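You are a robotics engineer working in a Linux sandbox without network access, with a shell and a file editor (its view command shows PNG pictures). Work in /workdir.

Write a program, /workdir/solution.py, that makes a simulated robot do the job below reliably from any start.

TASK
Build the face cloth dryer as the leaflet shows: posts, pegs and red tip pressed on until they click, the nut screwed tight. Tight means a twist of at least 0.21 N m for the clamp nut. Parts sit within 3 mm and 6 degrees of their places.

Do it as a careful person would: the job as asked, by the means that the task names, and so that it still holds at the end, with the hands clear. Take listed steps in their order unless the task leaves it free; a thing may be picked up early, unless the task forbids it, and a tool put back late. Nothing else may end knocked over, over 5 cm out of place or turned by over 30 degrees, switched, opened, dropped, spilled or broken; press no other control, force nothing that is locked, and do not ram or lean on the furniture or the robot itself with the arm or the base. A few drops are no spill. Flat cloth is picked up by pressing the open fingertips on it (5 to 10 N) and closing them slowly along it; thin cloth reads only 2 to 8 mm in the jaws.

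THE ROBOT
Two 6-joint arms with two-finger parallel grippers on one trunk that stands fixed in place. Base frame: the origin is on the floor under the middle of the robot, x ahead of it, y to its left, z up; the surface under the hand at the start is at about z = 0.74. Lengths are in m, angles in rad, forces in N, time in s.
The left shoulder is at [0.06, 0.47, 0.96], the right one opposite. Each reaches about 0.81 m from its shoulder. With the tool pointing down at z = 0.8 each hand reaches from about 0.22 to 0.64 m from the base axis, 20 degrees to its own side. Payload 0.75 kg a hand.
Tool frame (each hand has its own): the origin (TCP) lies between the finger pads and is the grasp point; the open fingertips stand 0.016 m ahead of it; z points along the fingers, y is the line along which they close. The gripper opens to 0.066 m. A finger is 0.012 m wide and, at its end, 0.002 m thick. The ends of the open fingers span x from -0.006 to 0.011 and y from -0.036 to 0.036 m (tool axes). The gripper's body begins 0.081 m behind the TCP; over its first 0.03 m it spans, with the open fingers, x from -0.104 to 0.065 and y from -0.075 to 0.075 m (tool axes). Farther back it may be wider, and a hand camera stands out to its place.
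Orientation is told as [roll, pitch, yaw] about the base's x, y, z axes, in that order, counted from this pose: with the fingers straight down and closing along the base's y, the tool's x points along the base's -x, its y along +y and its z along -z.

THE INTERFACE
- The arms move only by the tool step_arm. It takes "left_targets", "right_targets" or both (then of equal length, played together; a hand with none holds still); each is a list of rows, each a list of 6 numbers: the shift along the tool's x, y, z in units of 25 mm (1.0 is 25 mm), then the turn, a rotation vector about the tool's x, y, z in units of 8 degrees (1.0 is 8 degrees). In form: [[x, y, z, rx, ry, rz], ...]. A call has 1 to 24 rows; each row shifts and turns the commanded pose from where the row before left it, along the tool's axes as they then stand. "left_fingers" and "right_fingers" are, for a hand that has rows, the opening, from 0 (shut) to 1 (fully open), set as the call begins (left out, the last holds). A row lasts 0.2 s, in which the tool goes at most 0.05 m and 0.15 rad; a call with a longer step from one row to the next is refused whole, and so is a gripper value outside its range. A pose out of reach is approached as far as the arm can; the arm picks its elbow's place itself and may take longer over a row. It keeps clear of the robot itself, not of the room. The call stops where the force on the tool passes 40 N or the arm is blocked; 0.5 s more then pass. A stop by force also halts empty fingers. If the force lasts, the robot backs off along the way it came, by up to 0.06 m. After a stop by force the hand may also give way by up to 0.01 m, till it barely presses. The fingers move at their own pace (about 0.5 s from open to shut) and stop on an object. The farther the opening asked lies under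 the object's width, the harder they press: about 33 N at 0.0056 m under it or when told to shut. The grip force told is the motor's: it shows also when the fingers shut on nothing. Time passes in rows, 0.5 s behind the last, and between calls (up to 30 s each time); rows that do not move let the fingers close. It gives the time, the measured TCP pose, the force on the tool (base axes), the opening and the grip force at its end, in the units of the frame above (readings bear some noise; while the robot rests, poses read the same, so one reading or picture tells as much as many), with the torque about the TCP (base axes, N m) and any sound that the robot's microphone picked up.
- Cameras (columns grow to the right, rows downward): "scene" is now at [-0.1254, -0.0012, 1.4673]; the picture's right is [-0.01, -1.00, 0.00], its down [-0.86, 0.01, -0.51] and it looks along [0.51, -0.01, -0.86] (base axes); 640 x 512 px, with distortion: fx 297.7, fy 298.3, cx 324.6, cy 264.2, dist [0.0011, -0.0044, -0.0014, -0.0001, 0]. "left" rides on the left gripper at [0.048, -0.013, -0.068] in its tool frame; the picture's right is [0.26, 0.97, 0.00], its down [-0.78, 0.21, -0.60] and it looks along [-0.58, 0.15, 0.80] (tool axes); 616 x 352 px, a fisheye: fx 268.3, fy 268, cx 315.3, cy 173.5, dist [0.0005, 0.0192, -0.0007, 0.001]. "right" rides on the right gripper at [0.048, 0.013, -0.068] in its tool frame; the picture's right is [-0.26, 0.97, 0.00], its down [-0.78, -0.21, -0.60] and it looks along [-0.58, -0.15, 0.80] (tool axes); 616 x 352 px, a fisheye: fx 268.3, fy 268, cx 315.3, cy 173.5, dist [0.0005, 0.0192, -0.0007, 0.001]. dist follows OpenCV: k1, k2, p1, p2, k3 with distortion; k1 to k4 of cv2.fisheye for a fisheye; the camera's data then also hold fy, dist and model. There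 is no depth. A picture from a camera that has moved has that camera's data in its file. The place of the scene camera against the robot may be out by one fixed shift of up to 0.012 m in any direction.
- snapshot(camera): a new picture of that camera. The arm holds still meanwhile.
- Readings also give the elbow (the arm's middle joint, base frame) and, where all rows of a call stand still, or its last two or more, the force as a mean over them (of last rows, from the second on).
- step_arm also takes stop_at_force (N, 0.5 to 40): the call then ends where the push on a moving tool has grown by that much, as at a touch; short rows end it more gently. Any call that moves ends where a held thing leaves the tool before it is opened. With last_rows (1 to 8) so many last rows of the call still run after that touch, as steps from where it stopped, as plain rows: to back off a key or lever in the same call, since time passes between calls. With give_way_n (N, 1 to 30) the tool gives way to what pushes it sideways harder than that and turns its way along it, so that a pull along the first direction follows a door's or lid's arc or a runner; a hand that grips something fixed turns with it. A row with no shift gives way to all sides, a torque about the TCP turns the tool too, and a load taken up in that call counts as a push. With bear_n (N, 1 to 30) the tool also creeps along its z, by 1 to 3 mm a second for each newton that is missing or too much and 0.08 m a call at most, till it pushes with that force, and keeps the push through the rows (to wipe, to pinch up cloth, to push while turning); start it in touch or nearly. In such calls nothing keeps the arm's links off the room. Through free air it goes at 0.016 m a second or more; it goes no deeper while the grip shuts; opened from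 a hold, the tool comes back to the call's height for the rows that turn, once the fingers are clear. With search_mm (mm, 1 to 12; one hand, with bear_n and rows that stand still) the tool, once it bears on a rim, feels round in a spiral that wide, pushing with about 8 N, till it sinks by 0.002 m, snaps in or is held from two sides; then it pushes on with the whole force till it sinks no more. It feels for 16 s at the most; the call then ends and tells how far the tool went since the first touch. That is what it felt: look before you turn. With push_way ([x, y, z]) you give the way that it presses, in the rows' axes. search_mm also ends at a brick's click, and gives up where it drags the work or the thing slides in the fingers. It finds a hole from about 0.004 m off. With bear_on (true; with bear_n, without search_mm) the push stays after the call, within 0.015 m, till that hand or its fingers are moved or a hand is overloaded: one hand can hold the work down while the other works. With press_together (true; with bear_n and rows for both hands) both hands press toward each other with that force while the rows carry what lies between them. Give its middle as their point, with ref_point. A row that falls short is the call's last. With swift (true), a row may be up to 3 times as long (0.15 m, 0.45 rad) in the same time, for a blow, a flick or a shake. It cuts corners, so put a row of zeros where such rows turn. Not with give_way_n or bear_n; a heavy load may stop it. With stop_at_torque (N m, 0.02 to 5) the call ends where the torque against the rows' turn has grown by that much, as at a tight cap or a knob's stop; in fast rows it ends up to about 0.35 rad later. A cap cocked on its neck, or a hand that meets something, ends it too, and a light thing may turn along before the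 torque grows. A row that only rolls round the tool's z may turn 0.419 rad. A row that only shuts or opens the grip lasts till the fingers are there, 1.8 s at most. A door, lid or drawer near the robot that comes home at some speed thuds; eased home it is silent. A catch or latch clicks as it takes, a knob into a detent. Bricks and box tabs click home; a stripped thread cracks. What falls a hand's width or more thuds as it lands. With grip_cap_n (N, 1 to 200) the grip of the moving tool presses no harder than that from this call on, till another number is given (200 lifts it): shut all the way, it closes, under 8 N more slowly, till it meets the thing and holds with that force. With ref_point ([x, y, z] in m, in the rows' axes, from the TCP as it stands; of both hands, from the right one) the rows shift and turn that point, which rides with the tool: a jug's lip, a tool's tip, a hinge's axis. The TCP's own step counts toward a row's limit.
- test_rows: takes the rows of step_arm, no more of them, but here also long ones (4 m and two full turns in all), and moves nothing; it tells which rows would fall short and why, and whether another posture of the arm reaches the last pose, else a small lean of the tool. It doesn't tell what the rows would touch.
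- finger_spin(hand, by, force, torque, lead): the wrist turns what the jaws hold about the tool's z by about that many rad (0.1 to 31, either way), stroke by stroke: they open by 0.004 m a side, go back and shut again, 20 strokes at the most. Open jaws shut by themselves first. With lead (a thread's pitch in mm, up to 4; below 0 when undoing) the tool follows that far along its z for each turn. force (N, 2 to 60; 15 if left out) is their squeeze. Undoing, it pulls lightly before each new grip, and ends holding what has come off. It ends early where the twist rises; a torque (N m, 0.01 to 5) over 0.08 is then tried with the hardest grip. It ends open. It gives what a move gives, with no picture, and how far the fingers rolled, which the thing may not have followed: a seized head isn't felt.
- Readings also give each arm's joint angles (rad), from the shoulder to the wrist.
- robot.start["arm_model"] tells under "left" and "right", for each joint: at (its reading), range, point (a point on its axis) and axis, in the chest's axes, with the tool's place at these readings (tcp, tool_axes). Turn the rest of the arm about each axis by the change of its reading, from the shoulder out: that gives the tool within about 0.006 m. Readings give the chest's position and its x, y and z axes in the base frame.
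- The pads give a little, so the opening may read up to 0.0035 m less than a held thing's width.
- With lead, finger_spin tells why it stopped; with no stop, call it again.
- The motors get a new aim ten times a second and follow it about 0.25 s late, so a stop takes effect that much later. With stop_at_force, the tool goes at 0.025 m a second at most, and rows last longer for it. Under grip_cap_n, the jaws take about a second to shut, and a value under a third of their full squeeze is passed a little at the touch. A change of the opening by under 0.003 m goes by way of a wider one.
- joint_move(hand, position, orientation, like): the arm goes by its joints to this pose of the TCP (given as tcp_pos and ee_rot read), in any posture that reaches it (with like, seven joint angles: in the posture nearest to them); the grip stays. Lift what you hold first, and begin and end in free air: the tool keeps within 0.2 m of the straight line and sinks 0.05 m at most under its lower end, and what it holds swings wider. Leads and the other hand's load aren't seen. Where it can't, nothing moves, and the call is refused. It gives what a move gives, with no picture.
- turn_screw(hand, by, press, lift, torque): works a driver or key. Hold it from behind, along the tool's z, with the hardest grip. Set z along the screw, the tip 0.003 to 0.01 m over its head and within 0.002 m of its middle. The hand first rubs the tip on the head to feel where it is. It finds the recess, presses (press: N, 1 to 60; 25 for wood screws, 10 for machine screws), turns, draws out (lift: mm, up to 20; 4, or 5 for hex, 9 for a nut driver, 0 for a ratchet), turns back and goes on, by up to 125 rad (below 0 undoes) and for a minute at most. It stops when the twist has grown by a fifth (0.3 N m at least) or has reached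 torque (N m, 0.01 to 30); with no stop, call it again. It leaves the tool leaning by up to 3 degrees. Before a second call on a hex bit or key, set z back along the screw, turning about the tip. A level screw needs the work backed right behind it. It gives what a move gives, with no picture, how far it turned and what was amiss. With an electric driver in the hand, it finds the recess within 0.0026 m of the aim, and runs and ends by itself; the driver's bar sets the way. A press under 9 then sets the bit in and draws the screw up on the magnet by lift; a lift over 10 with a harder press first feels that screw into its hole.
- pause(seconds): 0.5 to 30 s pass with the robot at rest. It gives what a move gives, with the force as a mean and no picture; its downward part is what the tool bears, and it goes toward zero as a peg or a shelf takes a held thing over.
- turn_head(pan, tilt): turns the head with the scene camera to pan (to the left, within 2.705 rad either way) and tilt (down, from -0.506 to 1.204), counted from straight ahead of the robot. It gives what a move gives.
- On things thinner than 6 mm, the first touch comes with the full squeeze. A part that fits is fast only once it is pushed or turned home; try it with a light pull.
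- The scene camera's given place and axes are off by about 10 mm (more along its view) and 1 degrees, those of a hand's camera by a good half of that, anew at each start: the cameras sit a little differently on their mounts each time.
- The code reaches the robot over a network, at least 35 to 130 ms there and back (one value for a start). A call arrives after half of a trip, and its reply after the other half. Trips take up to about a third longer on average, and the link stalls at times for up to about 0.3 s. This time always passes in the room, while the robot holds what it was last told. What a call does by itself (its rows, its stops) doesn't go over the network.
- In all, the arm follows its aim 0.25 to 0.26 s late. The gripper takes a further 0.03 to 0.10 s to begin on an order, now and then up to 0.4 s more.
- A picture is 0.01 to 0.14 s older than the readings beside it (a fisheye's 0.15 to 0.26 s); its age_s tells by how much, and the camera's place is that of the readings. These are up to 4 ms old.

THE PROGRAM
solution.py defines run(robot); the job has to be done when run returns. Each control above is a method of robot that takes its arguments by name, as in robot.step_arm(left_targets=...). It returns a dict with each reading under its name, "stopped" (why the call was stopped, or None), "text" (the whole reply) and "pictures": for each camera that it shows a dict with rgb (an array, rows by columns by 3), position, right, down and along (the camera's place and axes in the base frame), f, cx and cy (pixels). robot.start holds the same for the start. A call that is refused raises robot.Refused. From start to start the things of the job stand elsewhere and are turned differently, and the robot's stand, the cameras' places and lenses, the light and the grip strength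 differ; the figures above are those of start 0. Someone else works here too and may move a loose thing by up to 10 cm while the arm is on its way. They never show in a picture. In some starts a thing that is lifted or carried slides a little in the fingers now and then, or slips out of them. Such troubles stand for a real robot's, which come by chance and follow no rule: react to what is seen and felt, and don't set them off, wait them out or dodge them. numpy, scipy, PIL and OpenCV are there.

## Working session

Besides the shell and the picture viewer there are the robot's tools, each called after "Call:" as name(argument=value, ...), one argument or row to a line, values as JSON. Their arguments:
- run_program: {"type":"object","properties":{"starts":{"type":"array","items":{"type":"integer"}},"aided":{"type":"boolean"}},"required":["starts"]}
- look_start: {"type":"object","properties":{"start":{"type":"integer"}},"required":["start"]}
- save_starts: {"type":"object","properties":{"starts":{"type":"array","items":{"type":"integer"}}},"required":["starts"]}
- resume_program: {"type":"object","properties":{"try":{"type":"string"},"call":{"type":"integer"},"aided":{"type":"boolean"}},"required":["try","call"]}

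Start 0 reads:
time: 0.0
left_tcp_pos: [0.2824, 0.0584, 1.0517]
left_ee_rot: [0.015, 0.009, -0.004]
left_force: [0.3, -0.2, 0.1]
left_wrist_torque: [-0.02, 0.03, 0.03]
left_opening: 0.0661
left_grasp_force: 0.0
left_joint angles: [1.075, 0.41, 0.0, 1.028, 0.0, 1.723, 1.07]
left_elbow: [0.1446, 0.3157, 1.2103]
right_tcp_pos: [0.3552, -0.2183, 1.0358]
right_ee_rot: [-0.009, 0.01, -0.001]
right_force: [0.9, 1.2, 0.3]
right_wrist_torque: [0.05, -0.03, 0.0]
right_opening: 0.0661
right_grasp_force: 0.0
right_joint angles: [0.705, 0.106, 0.0, 1.52, 0.0, 1.529, 0.707]
right_elbow: [0.1298, -0.4118, 1.252]
chest position: [0.0001, -0.0001, 0.96]
chest axes: [[1.0, 0.0, 0.0], [0.0, 1.0, 0.0], [0.0, 0.0, 1.0]]
head pan, tilt: [-0.014, 1.031]
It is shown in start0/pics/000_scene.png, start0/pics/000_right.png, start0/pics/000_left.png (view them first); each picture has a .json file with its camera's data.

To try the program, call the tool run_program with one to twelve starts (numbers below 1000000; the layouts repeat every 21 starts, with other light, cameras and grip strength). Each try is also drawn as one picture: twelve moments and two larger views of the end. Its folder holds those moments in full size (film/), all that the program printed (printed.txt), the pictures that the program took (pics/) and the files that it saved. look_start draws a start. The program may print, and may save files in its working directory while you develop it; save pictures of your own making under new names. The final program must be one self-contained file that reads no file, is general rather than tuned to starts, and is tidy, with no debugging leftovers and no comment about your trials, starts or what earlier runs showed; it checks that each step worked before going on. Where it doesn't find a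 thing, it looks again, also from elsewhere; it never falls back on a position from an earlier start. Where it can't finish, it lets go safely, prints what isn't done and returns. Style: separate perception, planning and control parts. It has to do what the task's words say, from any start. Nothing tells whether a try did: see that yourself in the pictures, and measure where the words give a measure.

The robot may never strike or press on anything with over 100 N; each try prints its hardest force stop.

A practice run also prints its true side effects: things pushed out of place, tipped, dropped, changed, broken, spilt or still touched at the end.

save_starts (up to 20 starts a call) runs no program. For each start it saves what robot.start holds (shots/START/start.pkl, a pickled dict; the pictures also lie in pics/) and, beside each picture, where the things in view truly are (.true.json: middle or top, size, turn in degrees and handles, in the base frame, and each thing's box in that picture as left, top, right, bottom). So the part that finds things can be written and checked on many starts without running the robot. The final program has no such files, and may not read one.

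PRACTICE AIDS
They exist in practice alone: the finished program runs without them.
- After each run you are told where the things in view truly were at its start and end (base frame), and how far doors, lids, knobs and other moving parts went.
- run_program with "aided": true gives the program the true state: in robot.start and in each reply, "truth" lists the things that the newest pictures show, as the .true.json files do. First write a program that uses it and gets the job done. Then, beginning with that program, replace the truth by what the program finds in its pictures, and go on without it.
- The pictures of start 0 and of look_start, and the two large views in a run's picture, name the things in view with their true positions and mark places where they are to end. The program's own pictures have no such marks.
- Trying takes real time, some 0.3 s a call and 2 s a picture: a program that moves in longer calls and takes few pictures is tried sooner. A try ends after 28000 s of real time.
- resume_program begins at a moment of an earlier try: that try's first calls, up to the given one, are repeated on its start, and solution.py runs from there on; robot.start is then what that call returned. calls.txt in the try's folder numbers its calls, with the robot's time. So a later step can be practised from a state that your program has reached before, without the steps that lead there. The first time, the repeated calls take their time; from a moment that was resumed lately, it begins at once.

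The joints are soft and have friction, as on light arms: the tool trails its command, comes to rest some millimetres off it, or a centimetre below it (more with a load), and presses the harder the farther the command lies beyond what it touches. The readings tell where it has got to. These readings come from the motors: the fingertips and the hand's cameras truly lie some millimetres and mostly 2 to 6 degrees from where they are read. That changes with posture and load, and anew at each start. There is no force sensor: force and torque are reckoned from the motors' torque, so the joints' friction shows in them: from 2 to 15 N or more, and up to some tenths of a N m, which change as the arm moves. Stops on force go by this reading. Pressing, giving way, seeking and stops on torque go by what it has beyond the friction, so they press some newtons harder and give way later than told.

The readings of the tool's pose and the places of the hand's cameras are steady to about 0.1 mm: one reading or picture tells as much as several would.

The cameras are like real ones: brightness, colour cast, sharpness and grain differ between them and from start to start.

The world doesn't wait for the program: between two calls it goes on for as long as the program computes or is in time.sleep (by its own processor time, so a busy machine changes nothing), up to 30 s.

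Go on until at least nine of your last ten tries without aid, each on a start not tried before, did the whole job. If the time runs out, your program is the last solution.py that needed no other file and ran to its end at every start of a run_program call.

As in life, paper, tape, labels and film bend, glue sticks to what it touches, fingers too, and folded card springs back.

```bash
cd /workdir; ls -laR . | head -50; for f in start0/pics/*.json; do echo $f; cat $f; echo; done; nproc; free -g; python3 -c "import cv2, scipy, numpy, sys; print(cv2.__version__, scipy.__version__, numpy.__version__, sys.version)"
```

```text
.:
total 16
drwxr-xr-x  4 agent agent 4096 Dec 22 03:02 .
drwxr-xr-x 22 root  root  4096 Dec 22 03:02 ..
drwxr-xr-x  2 agent agent 4096 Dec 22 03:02 pics
drwxr-xr-x  3 agent agent 4096 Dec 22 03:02 start0

./pics:
total 8
drwxr-xr-x 2 agent agent 4096 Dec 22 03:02 .
drwxr-xr-x 4 agent agent 4096 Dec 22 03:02 ..

./start0:
total 12
drwxr-xr-x 3 agent agent 4096 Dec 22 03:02 .
drwxr-xr-x 4 agent agent 4096 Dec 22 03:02 ..
drwxr-xr-x 2 agent agent 4096 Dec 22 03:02 pics

./start0/pics:
total 1000
drwxr-xr-x 2 agent agent   4096 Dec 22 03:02 .
drwxr-xr-x 3 agent agent   4096 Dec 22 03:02 ..
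-rw-r--r-- 1 agent agent    272 Jan  1  1970 000_left.json
-rw-r--r-- 1 agent agent 302546 Jan  1  1970 000_left.png
-rw-r--r-- 1 agent agent    274 Jan  1  1970 000_right.json
-rw-r--r-- 1 agent agent 303413 Jan  1  1970 000_right.png
-rw-r--r-- 1 agent agent    281 Jan  1  1970 000_scene.json
-rw-r--r-- 1 agent agent 391240 Jan  1  1970 000_scene.png
start0/pics/000_left.json
{"position": [0.2365, 0.0445, 1.1206], "right": [-0.2531, 0.9673, 0.016], "down": [0.7814, 0.1946, 0.5929], "along": [0.5704, 0.1626, -0.8051], "f": 268.3, "cx": 315.3, "cy": 173.5, "fy": 268.0, "dist": [0.0005, 0.0192, -0.0007, 0.001], "model": "fisheye", "age_s": 0.198}
start0/pics/000_right.json
{"position": [0.3071, -0.2057, 1.1036], "right": [0.2569, 0.9664, -0.0125], "down": [0.782, -0.2002, 0.5902], "along": [0.5678, -0.1613, -0.8072], "f": 268.3, "cx": 315.3, "cy": 173.5, "fy": 268.0, "dist": [0.0005, 0.0192, -0.0007, 0.001], "model": "fisheye", "age_s": 0.23}
start0/pics/000_scene.json
{"position": [-0.1254, -0.0012, 1.4673], "right": [-0.0145, -0.9999, 0.0], "down": [-0.8581, 0.0125, -0.5134], "along": [0.5133, -0.0074, -0.8582], "f": 297.7, "cx": 324.6, "cy": 264.2, "fy": 298.3, "dist": [0.0011, -0.0044, -0.0014, -0.0001, 0], "model": "radial", "age_s": 0.014}
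2
               total        used        free      shared  buff/cache   available
Mem:               3           0           3           0           0           3
Swap:              0           0           0
4.12.0 1.16.1 2.3.5 3.13.15 (main, Aug  5 2026, 12:25:43) [GCC 15.3.0]
```

View /workdir/start0/pics/000_scene.png

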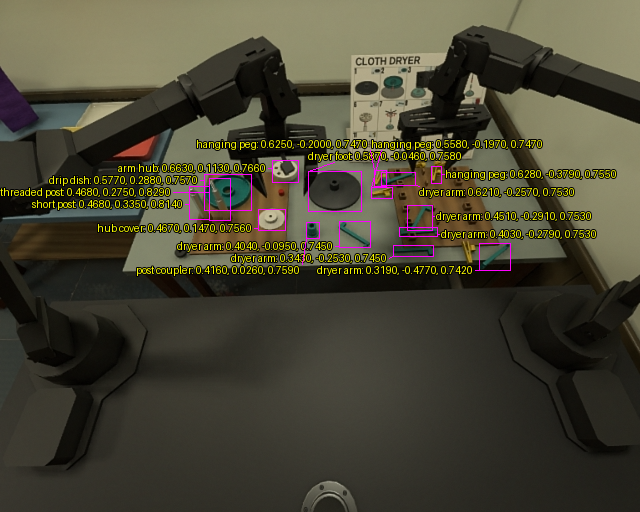

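View /workdir/start0/pics/000_right.png

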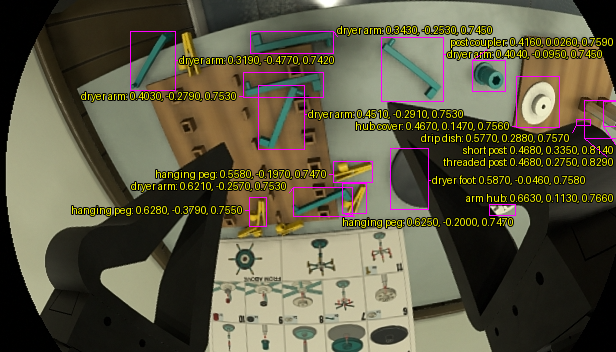

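View /workdir/start0/pics/000_left.png

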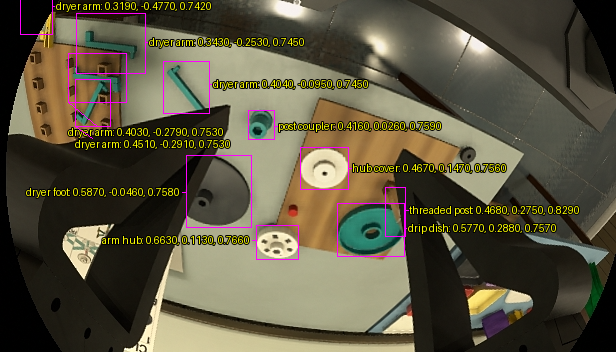

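Call:
save_starts(
  starts=[0,1,2,3,4,5,6,7,8,9,10,11,12,13,14,15,16,17,18,19],
)

```text
shots/0: start.pkl, pics/000_scene.true.json, pics/000_right.true.json, pics/000_left.true.json
shots/1: start.pkl, pics/000_scene.true.json, pics/000_right.true.json, pics/000_left.true.json
shots/2: start.pkl, pics/000_scene.true.json, pics/000_right.true.json, pics/000_left.true.json
shots/3: start.pkl, pics/000_scene.true.json, pics/000_right.true.json, pics/000_left.true.json
shots/4: start.pkl, pics/000_scene.true.json, pics/000_right.true.json, pics/000_left.true.json
shots/5: start.pkl, pics/000_scene.true.json, pics/000_right.true.json, pics/000_left.true.json
shots/6: start.pkl, pics/000_scene.true.json, pics/000_right.true.json, pics/000_left.true.json
shots/7: start.pkl, pics/000_scene.true.json, pics/000_right.true.json, pics/000_left.true.json
shots/8: start.pkl, pics/000_scene.true.json, pics/000_right.true.json, pics/000_left.true.json
shots/9: start.pkl, pics/000_scene.true.json, pics/000_right.true.json, pics/000_left.true.json
shots/10: start.pkl, pics/000_scene.true.json, pics/000_right.true.json, pics/000_left.true.json
shots/11: start.pkl, pics/000_scene.true.json, pics/000_right.true.json, pics/000_left.true.json
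shots/12: start.pkl, pics/000_scene.true.json, pics/000_right.true.json, pics/000_left.true.json
shots/13: start.pkl, pics/000_scene.true.json, pics/000_right.true.json, pics/000_left.true.json
shots/14: start.pkl, pics/000_scene.true.json, pics/000_right.true.json, pics/000_left.true.json
shots/15: start.pkl, pics/000_scene.true.json, pics/000_right.true.json, pics/000_left.true.json
shots/16: start.pkl, pics/000_scene.true.json, pics/000_right.true.json, pics/000_left.true.json
shots/17: start.pkl, pics/000_scene.true.json, pics/000_right.true.json, pics/000_left.true.json
shots/18: start.pkl, pics/000_scene.true.json, pics/000_right.true.json, pics/000_left.true.json
shots/19: start.pkl, pics/000_scene.true.json, pics/000_right.true.json, pics/000_left.true.json
```

Call:
look_start(
  start=1,
)

```text
time: 0.0
left_tcp_pos: [0.3319, 0.1188, 0.9972]
left_ee_rot: [0.012, 0.009, -0.003]
left_force: [0.5, 0.0, 1.1]
left_wrist_torque: [-0.03, -0.01, -0.01]
left_opening: 0.0657
left_grasp_force: 0.1
left_joint angles: [0.913, 0.312, 0.0, 1.358, 0.0, 1.487, 0.908]
left_elbow: [0.1526, 0.3514, 1.2282]
right_tcp_pos: [0.3285, -0.1278, 1.0017]
right_ee_rot: [-0.012, 0.009, 0.005]
right_force: [-0.3, 1.0, -0.1]
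right_wrist_torque: [0.0, 0.0, -0.03]
right_opening: 0.0658
right_grasp_force: 0.2
right_joint angles: [0.906, 0.278, 0.0, 1.395, 0.0, 1.484, 0.901]
right_elbow: [0.1458, -0.3587, 1.2306]
chest position: [0.0001, 0.0, 0.9599]
chest axes: [[1.0, 0.0, 0.0], [0.0, 1.0, 0.0], [0.0, 0.0, 1.0]]
head pan, tilt: [-0.028, 0.937]
pictures: runs/002_start1/pics/000_scene.png, runs/002_start1/pics/000_right.png, runs/002_start1/pics/000_left.png
```

```bash
cd /workdir; ls -R shots/0 runs; python3 -c "
import json
for c in ['scene','right','left']:
    d=json.load(open(f'shots/0/pics/000_{c}.true.json'))
    print(c, type(d))
    if isinstance(d,dict):
        for k,v in d.items():
            if isinstance(v,list):
                for x in v: print('  ',k,x)
            else: print(k,v)
    else:
        for x in d: print(x)
"
python3 -c "
import pickle
d=pickle.load(open('shots/0/start.pkl','rb'))
for k,v in d.items():
    if k=='pictures':
        for c,p in v.items(): print(c,{a:(b if a!='rgb' else b.shape) for a,b in p.items()})
    else: print(k,repr(v))
"
```

```text
runs:
002_start1

runs/002_start1:
pics

runs/002_start1/pics:
000_left.json
000_left.png
000_right.json
000_right.png
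000_scene.json
000_scene.png

shots/0:
pics
start.pkl

shots/0/pics:
000_left.json
000_left.png
000_left.true.json
000_right.json
000_right.png
000_right.true.json
000_scene.json
000_scene.png
000_scene.true.json
scene <class 'dict'>
time_s 0.0
   things {'name': 'dryer foot', 'centre': [0.587, -0.046, 0.758], 'size': [0.17, 0.17, 0.036], 'yaw': -85.0, 'tilt': 0, 'foot_top_z': [0.74, 0.776], 'box': [308, 171, 361, 211]}
   things {'name': 'drip dish', 'centre': [0.577, 0.288, 0.757], 'size': [0.14, 0.14, 0.018], 'yaw': 2.0, 'tilt': 0, 'foot_top_z': [0.748, 0.766], 'box': [204, 174, 251, 210]}
   things {'name': 'arm hub', 'centre': [0.663, 0.113, 0.766], 'size': [0.084, 0.084, 0.036], 'yaw': 81.0, 'tilt': 0, 'foot_top_z': [0.748, 0.784], 'box': [272, 160, 298, 182]}
   things {'name': 'dryer arm', 'centre': [0.403, -0.279, 0.753], 'size': [0.106, 0.01, 0.037], 'yaw': -86.0, 'tilt': 90, 'foot_top_z': [0.748, 0.758], 'box': [399, 227, 437, 236]}
   things {'name': 'dryer arm', 'centre': [0.343, -0.253, 0.745], 'size': [0.106, 0.01, 0.037], 'yaw': 91.0, 'tilt': 90, 'foot_top_z': [0.74, 0.75], 'box': [393, 245, 433, 256]}
   things {'name': 'dryer arm', 'centre': [0.451, -0.291, 0.753], 'size': [0.106, 0.01, 0.037], 'yaw': 148.0, 'tilt': 90, 'foot_top_z': [0.748, 0.758], 'box': [407, 205, 432, 230]}
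   things {'name': 'dryer arm', 'centre': [0.319, -0.477, 0.742], 'size': [0.106, 0.01, 0.037], 'yaw': -56.0, 'tilt': 0, 'foot_top_z': [0.724, 0.761], 'box': [479, 243, 510, 270]}
   things {'name': 'dryer arm', 'centre': [0.621, -0.257, 0.753], 'size': [0.106, 0.01, 0.037], 'yaw': -68.0, 'tilt': 90, 'foot_top_z': [0.748, 0.758], 'box': [381, 172, 415, 185]}
   things {'name': 'dryer arm', 'centre': [0.404, -0.095, 0.745], 'size': [0.106, 0.01, 0.037], 'yaw': -131.0, 'tilt': 90, 'foot_top_z': [0.74, 0.75], 'box': [339, 221, 370, 247]}
   things {'name': 'hub cover', 'centre': [0.467, 0.147, 0.756], 'size': [0.08, 0.08, 0.016], 'yaw': 58.0, 'tilt': 0, 'foot_top_z': [0.748, 0.764], 'box': [258, 209, 285, 230]}
   things {'name': 'short post', 'centre': [0.468, 0.335, 0.814], 'size': [0.019, 0.022, 0.133], 'yaw': -90.0, 'tilt': 0, 'foot_top_z': [0.748, 0.881], 'box': [189, 186, 209, 219]}
   things {'name': 'post coupler', 'centre': [0.416, 0.026, 0.759], 'size': [0.036, 0.036, 0.038], 'yaw': -106.0, 'tilt': 0, 'foot_top_z': [0.74, 0.778], 'box': [306, 222, 319, 238]}
   things {'name': 'threaded post', 'centre': [0.468, 0.275, 0.829], 'size': [0.019, 0.022, 0.162], 'yaw': -90.0, 'tilt': 0, 'foot_top_z': [0.748, 0.91], 'box': [209, 178, 230, 220]}
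   things {'name': 'hanging peg', 'centre': [0.628, -0.379, 0.755], 'size': [0.031, 0.015, 0.064], 'yaw': 73.0, 'tilt': 90, 'foot_top_z': [0.746, 0.764], 'box': [431, 166, 441, 183]}
   things {'name': 'hanging peg', 'centre': [0.558, -0.197, 0.747], 'size': [0.031, 0.015, 0.064], 'yaw': 14.0, 'tilt': 90, 'foot_top_z': [0.738, 0.756], 'box': [371, 187, 392, 198]}
   things {'name': 'hanging peg', 'centre': [0.625, -0.2, 0.747], 'size': [0.031, 0.015, 0.064], 'yaw': 67.0, 'tilt': 90, 'foot_top_z': [0.738, 0.756], 'box': [374, 170, 386, 186]}
right <class 'dict'>
time_s 0.0
   things {'name': 'dryer foot', 'centre': [0.587, -0.046, 0.758], 'size': [0.17, 0.17, 0.036], 'yaw': -85.0, 'tilt': 0, 'foot_top_z': [0.74, 0.776], 'box': [390, 148, 428, 209]}
   things {'name': 'drip dish', 'centre': [0.577, 0.288, 0.757], 'size': [0.14, 0.14, 0.018], 'yaw': 2.0, 'tilt': 0, 'foot_top_z': [0.748, 0.766], 'box': [576, 119, 590, 125]}
   things {'name': 'arm hub', 'centre': [0.663, 0.113, 0.766], 'size': [0.084, 0.084, 0.036], 'yaw': 81.0, 'tilt': 0, 'foot_top_z': [0.748, 0.784], 'box': [489, 204, 515, 215]}
   things {'name': 'dryer arm', 'centre': [0.403, -0.279, 0.753], 'size': [0.106, 0.01, 0.037], 'yaw': -86.0, 'tilt': 90, 'foot_top_z': [0.748, 0.758], 'box': [243, 72, 323, 97]}
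   things {'name': 'dryer arm', 'centre': [0.343, -0.253, 0.745], 'size': [0.106, 0.01, 0.037], 'yaw': 91.0, 'tilt': 90, 'foot_top_z': [0.74, 0.75], 'box': [250, 31, 333, 53]}
   things {'name': 'dryer arm', 'centre': [0.451, -0.291, 0.753], 'size': [0.106, 0.01, 0.037], 'yaw': 148.0, 'tilt': 90, 'foot_top_z': [0.748, 0.758], 'box': [258, 85, 304, 149]}
   things {'name': 'dryer arm', 'centre': [0.319, -0.477, 0.742], 'size': [0.106, 0.01, 0.037], 'yaw': -56.0, 'tilt': 0, 'foot_top_z': [0.724, 0.761], 'box': [130, 31, 175, 90]}
   things {'name': 'dryer arm', 'centre': [0.621, -0.257, 0.753], 'size': [0.106, 0.01, 0.037], 'yaw': -68.0, 'tilt': 90, 'foot_top_z': [0.748, 0.758], 'box': [293, 187, 352, 216]}
   things {'name': 'dryer arm', 'centre': [0.404, -0.095, 0.745], 'size': [0.106, 0.01, 0.037], 'yaw': -131.0, 'tilt': 90, 'foot_top_z': [0.74, 0.75], 'box': [381, 37, 443, 101]}
   things {'name': 'hub cover', 'centre': [0.467, 0.147, 0.756], 'size': [0.08, 0.08, 0.016], 'yaw': 58.0, 'tilt': 0, 'foot_top_z': [0.748, 0.764], 'box': [516, 76, 559, 127]}
   things {'name': 'short post', 'centre': [0.468, 0.335, 0.814], 'size': [0.019, 0.022, 0.133], 'yaw': -90.0, 'tilt': 0, 'foot_top_z': [0.748, 0.881], 'box': [603, 101, 628, 126]}
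   things {'name': 'post coupler', 'centre': [0.416, 0.026, 0.759], 'size': [0.036, 0.036, 0.038], 'yaw': -106.0, 'tilt': 0, 'foot_top_z': [0.74, 0.778], 'box': [472, 60, 505, 91]}
   things {'name': 'threaded post', 'centre': [0.468, 0.275, 0.829], 'size': [0.019, 0.022, 0.162], 'yaw': -90.0, 'tilt': 0, 'foot_top_z': [0.748, 0.91], 'box': [584, 100, 629, 138]}
   things {'name': 'hanging peg', 'centre': [0.628, -0.379, 0.755], 'size': [0.031, 0.015, 0.064], 'yaw': 73.0, 'tilt': 90, 'foot_top_z': [0.746, 0.764], 'box': [249, 197, 266, 226]}
   things {'name': 'hanging peg', 'centre': [0.558, -0.197, 0.747], 'size': [0.031, 0.015, 0.064], 'yaw': 14.0, 'tilt': 90, 'foot_top_z': [0.738, 0.756], 'box': [333, 161, 372, 182]}
   things {'name': 'hanging peg', 'centre': [0.625, -0.2, 0.747], 'size': [0.031, 0.015, 0.064], 'yaw': 67.0, 'tilt': 90, 'foot_top_z': [0.738, 0.756], 'box': [342, 183, 366, 213]}
left <class 'dict'>
time_s 0.0
   things {'name': 'dryer foot', 'centre': [0.587, -0.046, 0.758], 'size': [0.17, 0.17, 0.036], 'yaw': -85.0, 'tilt': 0, 'foot_top_z': [0.74, 0.776], 'box': [186, 155, 251, 227]}
   things {'name': 'drip dish', 'centre': [0.577, 0.288, 0.757], 'size': [0.14, 0.14, 0.018], 'yaw': 2.0, 'tilt': 0, 'foot_top_z': [0.748, 0.766], 'box': [337, 203, 404, 256]}
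   things {'name': 'arm hub', 'centre': [0.663, 0.113, 0.766], 'size': [0.084, 0.084, 0.036], 'yaw': 81.0, 'tilt': 0, 'foot_top_z': [0.748, 0.784], 'box': [256, 225, 298, 259]}
   things {'name': 'dryer arm', 'centre': [0.403, -0.279, 0.753], 'size': [0.106, 0.01, 0.037], 'yaw': -86.0, 'tilt': 90, 'foot_top_z': [0.748, 0.758], 'box': [68, 53, 126, 102]}
   things {'name': 'dryer arm', 'centre': [0.343, -0.253, 0.745], 'size': [0.106, 0.01, 0.037], 'yaw': 91.0, 'tilt': 90, 'foot_top_z': [0.74, 0.75], 'box': [76, 13, 145, 73]}
   things {'name': 'dryer arm', 'centre': [0.451, -0.291, 0.753], 'size': [0.106, 0.01, 0.037], 'yaw': 148.0, 'tilt': 90, 'foot_top_z': [0.748, 0.758], 'box': [75, 79, 110, 126]}
   things {'name': 'dryer arm', 'centre': [0.319, -0.477, 0.742], 'size': [0.106, 0.01, 0.037], 'yaw': -56.0, 'tilt': 0, 'foot_top_z': [0.724, 0.761], 'box': [20, -3, 52, 34]}
   things {'name': 'dryer arm', 'centre': [0.621, -0.257, 0.753], 'size': [0.106, 0.01, 0.037], 'yaw': -68.0, 'tilt': 90, 'foot_top_z': [0.748, 0.758]}
   things {'name': 'dryer arm', 'centre': [0.404, -0.095, 0.745], 'size': [0.106, 0.01, 0.037], 'yaw': -131.0, 'tilt': 90, 'foot_top_z': [0.74, 0.75], 'box': [163, 61, 209, 113]}
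   things {'name': 'hub cover', 'centre': [0.467, 0.147, 0.756], 'size': [0.08, 0.08, 0.016], 'yaw': 58.0, 'tilt': 0, 'foot_top_z': [0.748, 0.764], 'box': [300, 147, 348, 189]}
   things {'name': 'short post', 'centre': [0.468, 0.335, 0.814], 'size': [0.019, 0.022, 0.133], 'yaw': -90.0, 'tilt': 0, 'foot_top_z': [0.748, 0.881]}
   things {'name': 'post coupler', 'centre': [0.416, 0.026, 0.759], 'size': [0.036, 0.036, 0.038], 'yaw': -106.0, 'tilt': 0, 'foot_top_z': [0.74, 0.778], 'box': [248, 110, 274, 139]}
   things {'name': 'threaded post', 'centre': [0.468, 0.275, 0.829], 'size': [0.019, 0.022, 0.162], 'yaw': -90.0, 'tilt': 0, 'foot_top_z': [0.748, 0.91], 'box': [385, 187, 405, 236]}
   things {'name': 'hanging peg', 'centre': [0.628, -0.379, 0.755], 'size': [0.031, 0.015, 0.064], 'yaw': 73.0, 'tilt': 90, 'foot_top_z': [0.746, 0.764]}
   things {'name': 'hanging peg', 'centre': [0.558, -0.197, 0.747], 'size': [0.031, 0.015, 0.064], 'yaw': 14.0, 'tilt': 90, 'foot_top_z': [0.738, 0.756]}
   things {'name': 'hanging peg', 'centre': [0.625, -0.2, 0.747], 'size': [0.031, 0.015, 0.064], 'yaw': 67.0, 'tilt': 90, 'foot_top_z': [0.738, 0.756]}
stopped None
text 'time: 0.0\nleft_tcp_pos: [0.2824, 0.0584, 1.0517]\nleft_ee_rot: [0.015, 0.009, -0.004]\nleft_force: [0.3, -0.2, 0.1]\nleft_wrist_torque: [-0.02, 0.03, 0.03]\nleft_opening: 0.0661\nleft_grasp_force: 0.0\nleft_joint angles: [1.075, 0.41, 0.0, 1.028, 0.0, 1.723, 1.07]\nleft_elbow: [0.1446, 0.3157, 1.2103]\nright_tcp_pos: [0.3552, -0.2183, 1.0358]\nright_ee_rot: [-0.009, 0.01, -0.001]\nright_force: [0.9, 1.2, 0.3]\nright_wrist_torque: [0.05, -0.03, 0.0]\nright_opening: 0.0661\nright_grasp_force: 0.0\nright_joint angles: [0.705, 0.106, 0.0, 1.52, 0.0, 1.529, 0.707]\nright_elbow: [0.1298, -0.4118, 1.252]\nchest position: [0.0001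, -0.0001, 0.96]\nchest axes: [[1.0, 0.0, 0.0], [0.0, 1.0, 0.0], [0.0, 0.0, 1.0]]\nhead pan, tilt: [-0.014, 1.031]'
time 0.0
left_tcp_pos [0.2824, 0.0584, 1.0517]
left_ee_rot [0.015, 0.009, -0.004]
left_force [0.3, -0.2, 0.1]
left_wrist_torque [-0.02, 0.03, 0.03]
left_opening 0.0661
left_grasp_force 0.0
left_joint angles [1.075, 0.41, 0.0, 1.028, 0.0, 1.723, 1.07]
left_elbow [0.1446, 0.3157, 1.2103]
right_tcp_pos [0.3552, -0.2183, 1.0358]
right_ee_rot [-0.009, 0.01, -0.001]
right_force [0.9, 1.2, 0.3]
right_wrist_torque [0.05, -0.03, 0.0]
right_opening 0.0661
right_grasp_force 0.0
right_joint angles [0.705, 0.106, 0.0, 1.52, 0.0, 1.529, 0.707]
right_elbow [0.1298, -0.4118, 1.252]
chest position [0.0001, -0.0001, 0.96]
chest axes [[1.0, 0.0, 0.0], [0.0, 1.0, 0.0], [0.0, 0.0, 1.0]]
head pan, tilt [-0.014, 1.031]
scene {'position': array([-1.2540e-01, -1.2000e-03,  1.4673e+00]), 'right': array([-0.0145, -0.9999,  0.    ]), 'down': array([-0.8581,  0.0125, -0.5134]), 'along': array([ 0.5133, -0.0074, -0.8582]), 'f': 297.7, 'cx': 324.6, 'cy': 264.2, 'fy': 298.3, 'dist': array([ 0.0011, -0.0044, -0.0014, -0.0001,  0.    ]), 'model': 'radial', 'age_s': 0.014, 'rgb': (512, 640, 3)}
right {'position': array([ 0.3071, -0.2057,  1.1036]), 'right': array([ 0.2569,  0.9664, -0.0125]), 'down': array([ 0.782 , -0.2002,  0.5902]), 'along': array([ 0.5678, -0.1613, -0.8072]), 'f': 268.3, 'cx': 315.3, 'cy': 173.5, 'fy': 268.0, 'dist': array([ 0.0005,  0.0192, -0.0007,  0.001 ]), 'model': 'fisheye', 'age_s': 0.23, 'rgb': (352, 616, 3)}
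left {'position': array([0.2365, 0.0445, 1.1206]), 'right': array([-0.2531,  0.9673,  0.016 ]), 'down': array([0.7814, 0.1946, 0.5929]), 'along': array([ 0.5704,  0.1626, -0.8051]), 'f': 268.3, 'cx': 315.3, 'cy': 173.5, 'fy': 268.0, 'dist': array([ 0.0005,  0.0192, -0.0007,  0.001 ]), 'model': 'fisheye', 'age_s': 0.198, 'rgb': (352, 616, 3)}
arm_model {'left': {'at': [1.07512, 0.40945, 0.0, 1.02782, 0.00017, 1.72212, 1.07076], 'range': [[-3.05433, 3.05433], [-1.81514, 1.22173], [0.0, 0.0], [0.03491, 3.10669], [-3.05433, 3.05433], [-1.8326, 2.19911], [-3.05433, 3.05433]], 'point': [[0.06, 0.47, -0.048], [0.06, 0.47, 0.0], [0.06, 0.47, 0.0], [0.1428, 0.3169, 0.2515], [0.2371, 0.1425, 0.2781], [0.2842, 0.0554, 0.2914], [0.2833, 0.057, 0.1867]], 'axis': [[0.0, 0.0, -1.0], [0.8796, 0.4757, 0.0], [0.0, 0.0, 0.0], [0.8796, 0.4757, 0.0], [-0.4714, 0.8718, -0.1331], [0.8796, 0.4756, -0.0002], [0.0086, -0.0156, 0.9998]], 'slides': [False, False, False, False, False, False, False], 'tcp': [0.2826, 0.0585, 0.0917], 'tool_axes': [[-1.0, 0.0036, 0.0079], [0.0037, 0.9999, 0.0155], [-0.0078, 0.0156, -0.9998]]}, 'right': {'at': [0.70581, 0.10681, 0.0, 1.51948, 0.00052, 1.52943, 0.70651], 'range': [[-3.05433, 3.05433], [-1.81514, 1.22173], [0.0, 0.0], [0.03491, 3.10669], [-3.05433, 3.05433], [-1.8326, 2.19911], [-3.05433, 3.05433]], 'point': [[0.06, -0.47, -0.0481], [0.06, -0.47, 0.0], [0.06, -0.47, 0.0], [0.1294, -0.4109, 0.2919], [0.2814, -0.2813, 0.2809], [0.3573, -0.2165, 0.2753], [0.3562, -0.2174, 0.1706]], 'axis': [[0.0, 0.0, 1.0], [-0.6487, 0.761, 0.0], [0.0, 0.0, 0.0], [-0.6487, 0.761, 0.0], [0.7599, 0.6477, -0.0553], [-0.6487, 0.761, 0.0005], [-0.011, -0.0086, -0.9999]], 'slides': [False, False, False, False, False, False, False], 'tcp': [0.3552, -0.2183, 0.0756], 'tool_axes': [[-0.9999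, 0.0015, 0.0101], [0.0014, 1.0, -0.0087], [-0.0102, -0.0086, -0.9999]]}}
```

View /workdir/runs/002_start1/pics/000_scene.png

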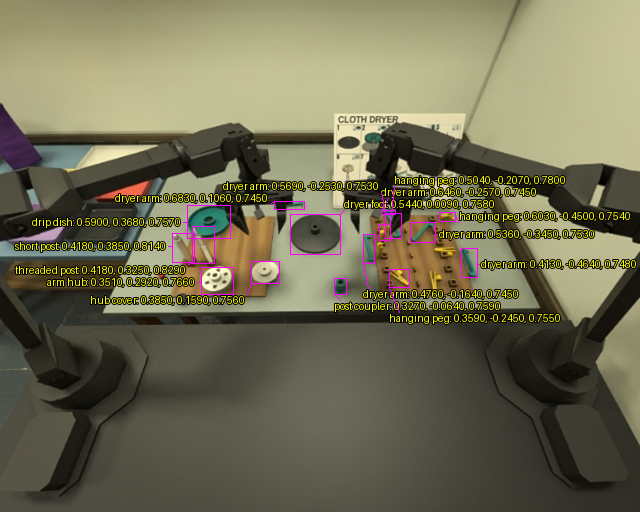

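```bash
cd /workdir; mkdir -p v; python3 -c "
import cv2, numpy as np
ims=[]
for s in range(20):
    im=cv2.imread(f'shots/{s}/pics/000_scene.png')
    ims.append(im)
for k in range(0,20,4):
    t=[cv2.resize(ims[s][90:330,130:550],None,fx=2.2,fy=2.2,interpolation=cv2.INTER_CUBIC) for s in range(k,k+4)]
    for i,x in enumerate(t): cv2.putText(x,str(k+i),(10,30),0,1,(0,0,255),2)
    cv2.imwrite(f'v/scenes{k}.png',np.vstack([np.hstack(t[:2]),np.hstack(t[2:])]))
im=cv2.imread('shots/0/pics/000_right.png')
cv2.imwrite('v/r0.png',cv2.resize(cv2.rotate(im,cv2.ROTATE_180),None,fx=3,fy=3,interpolation=cv2.INTER_CUBIC))
"
```

```text
(no output)
```

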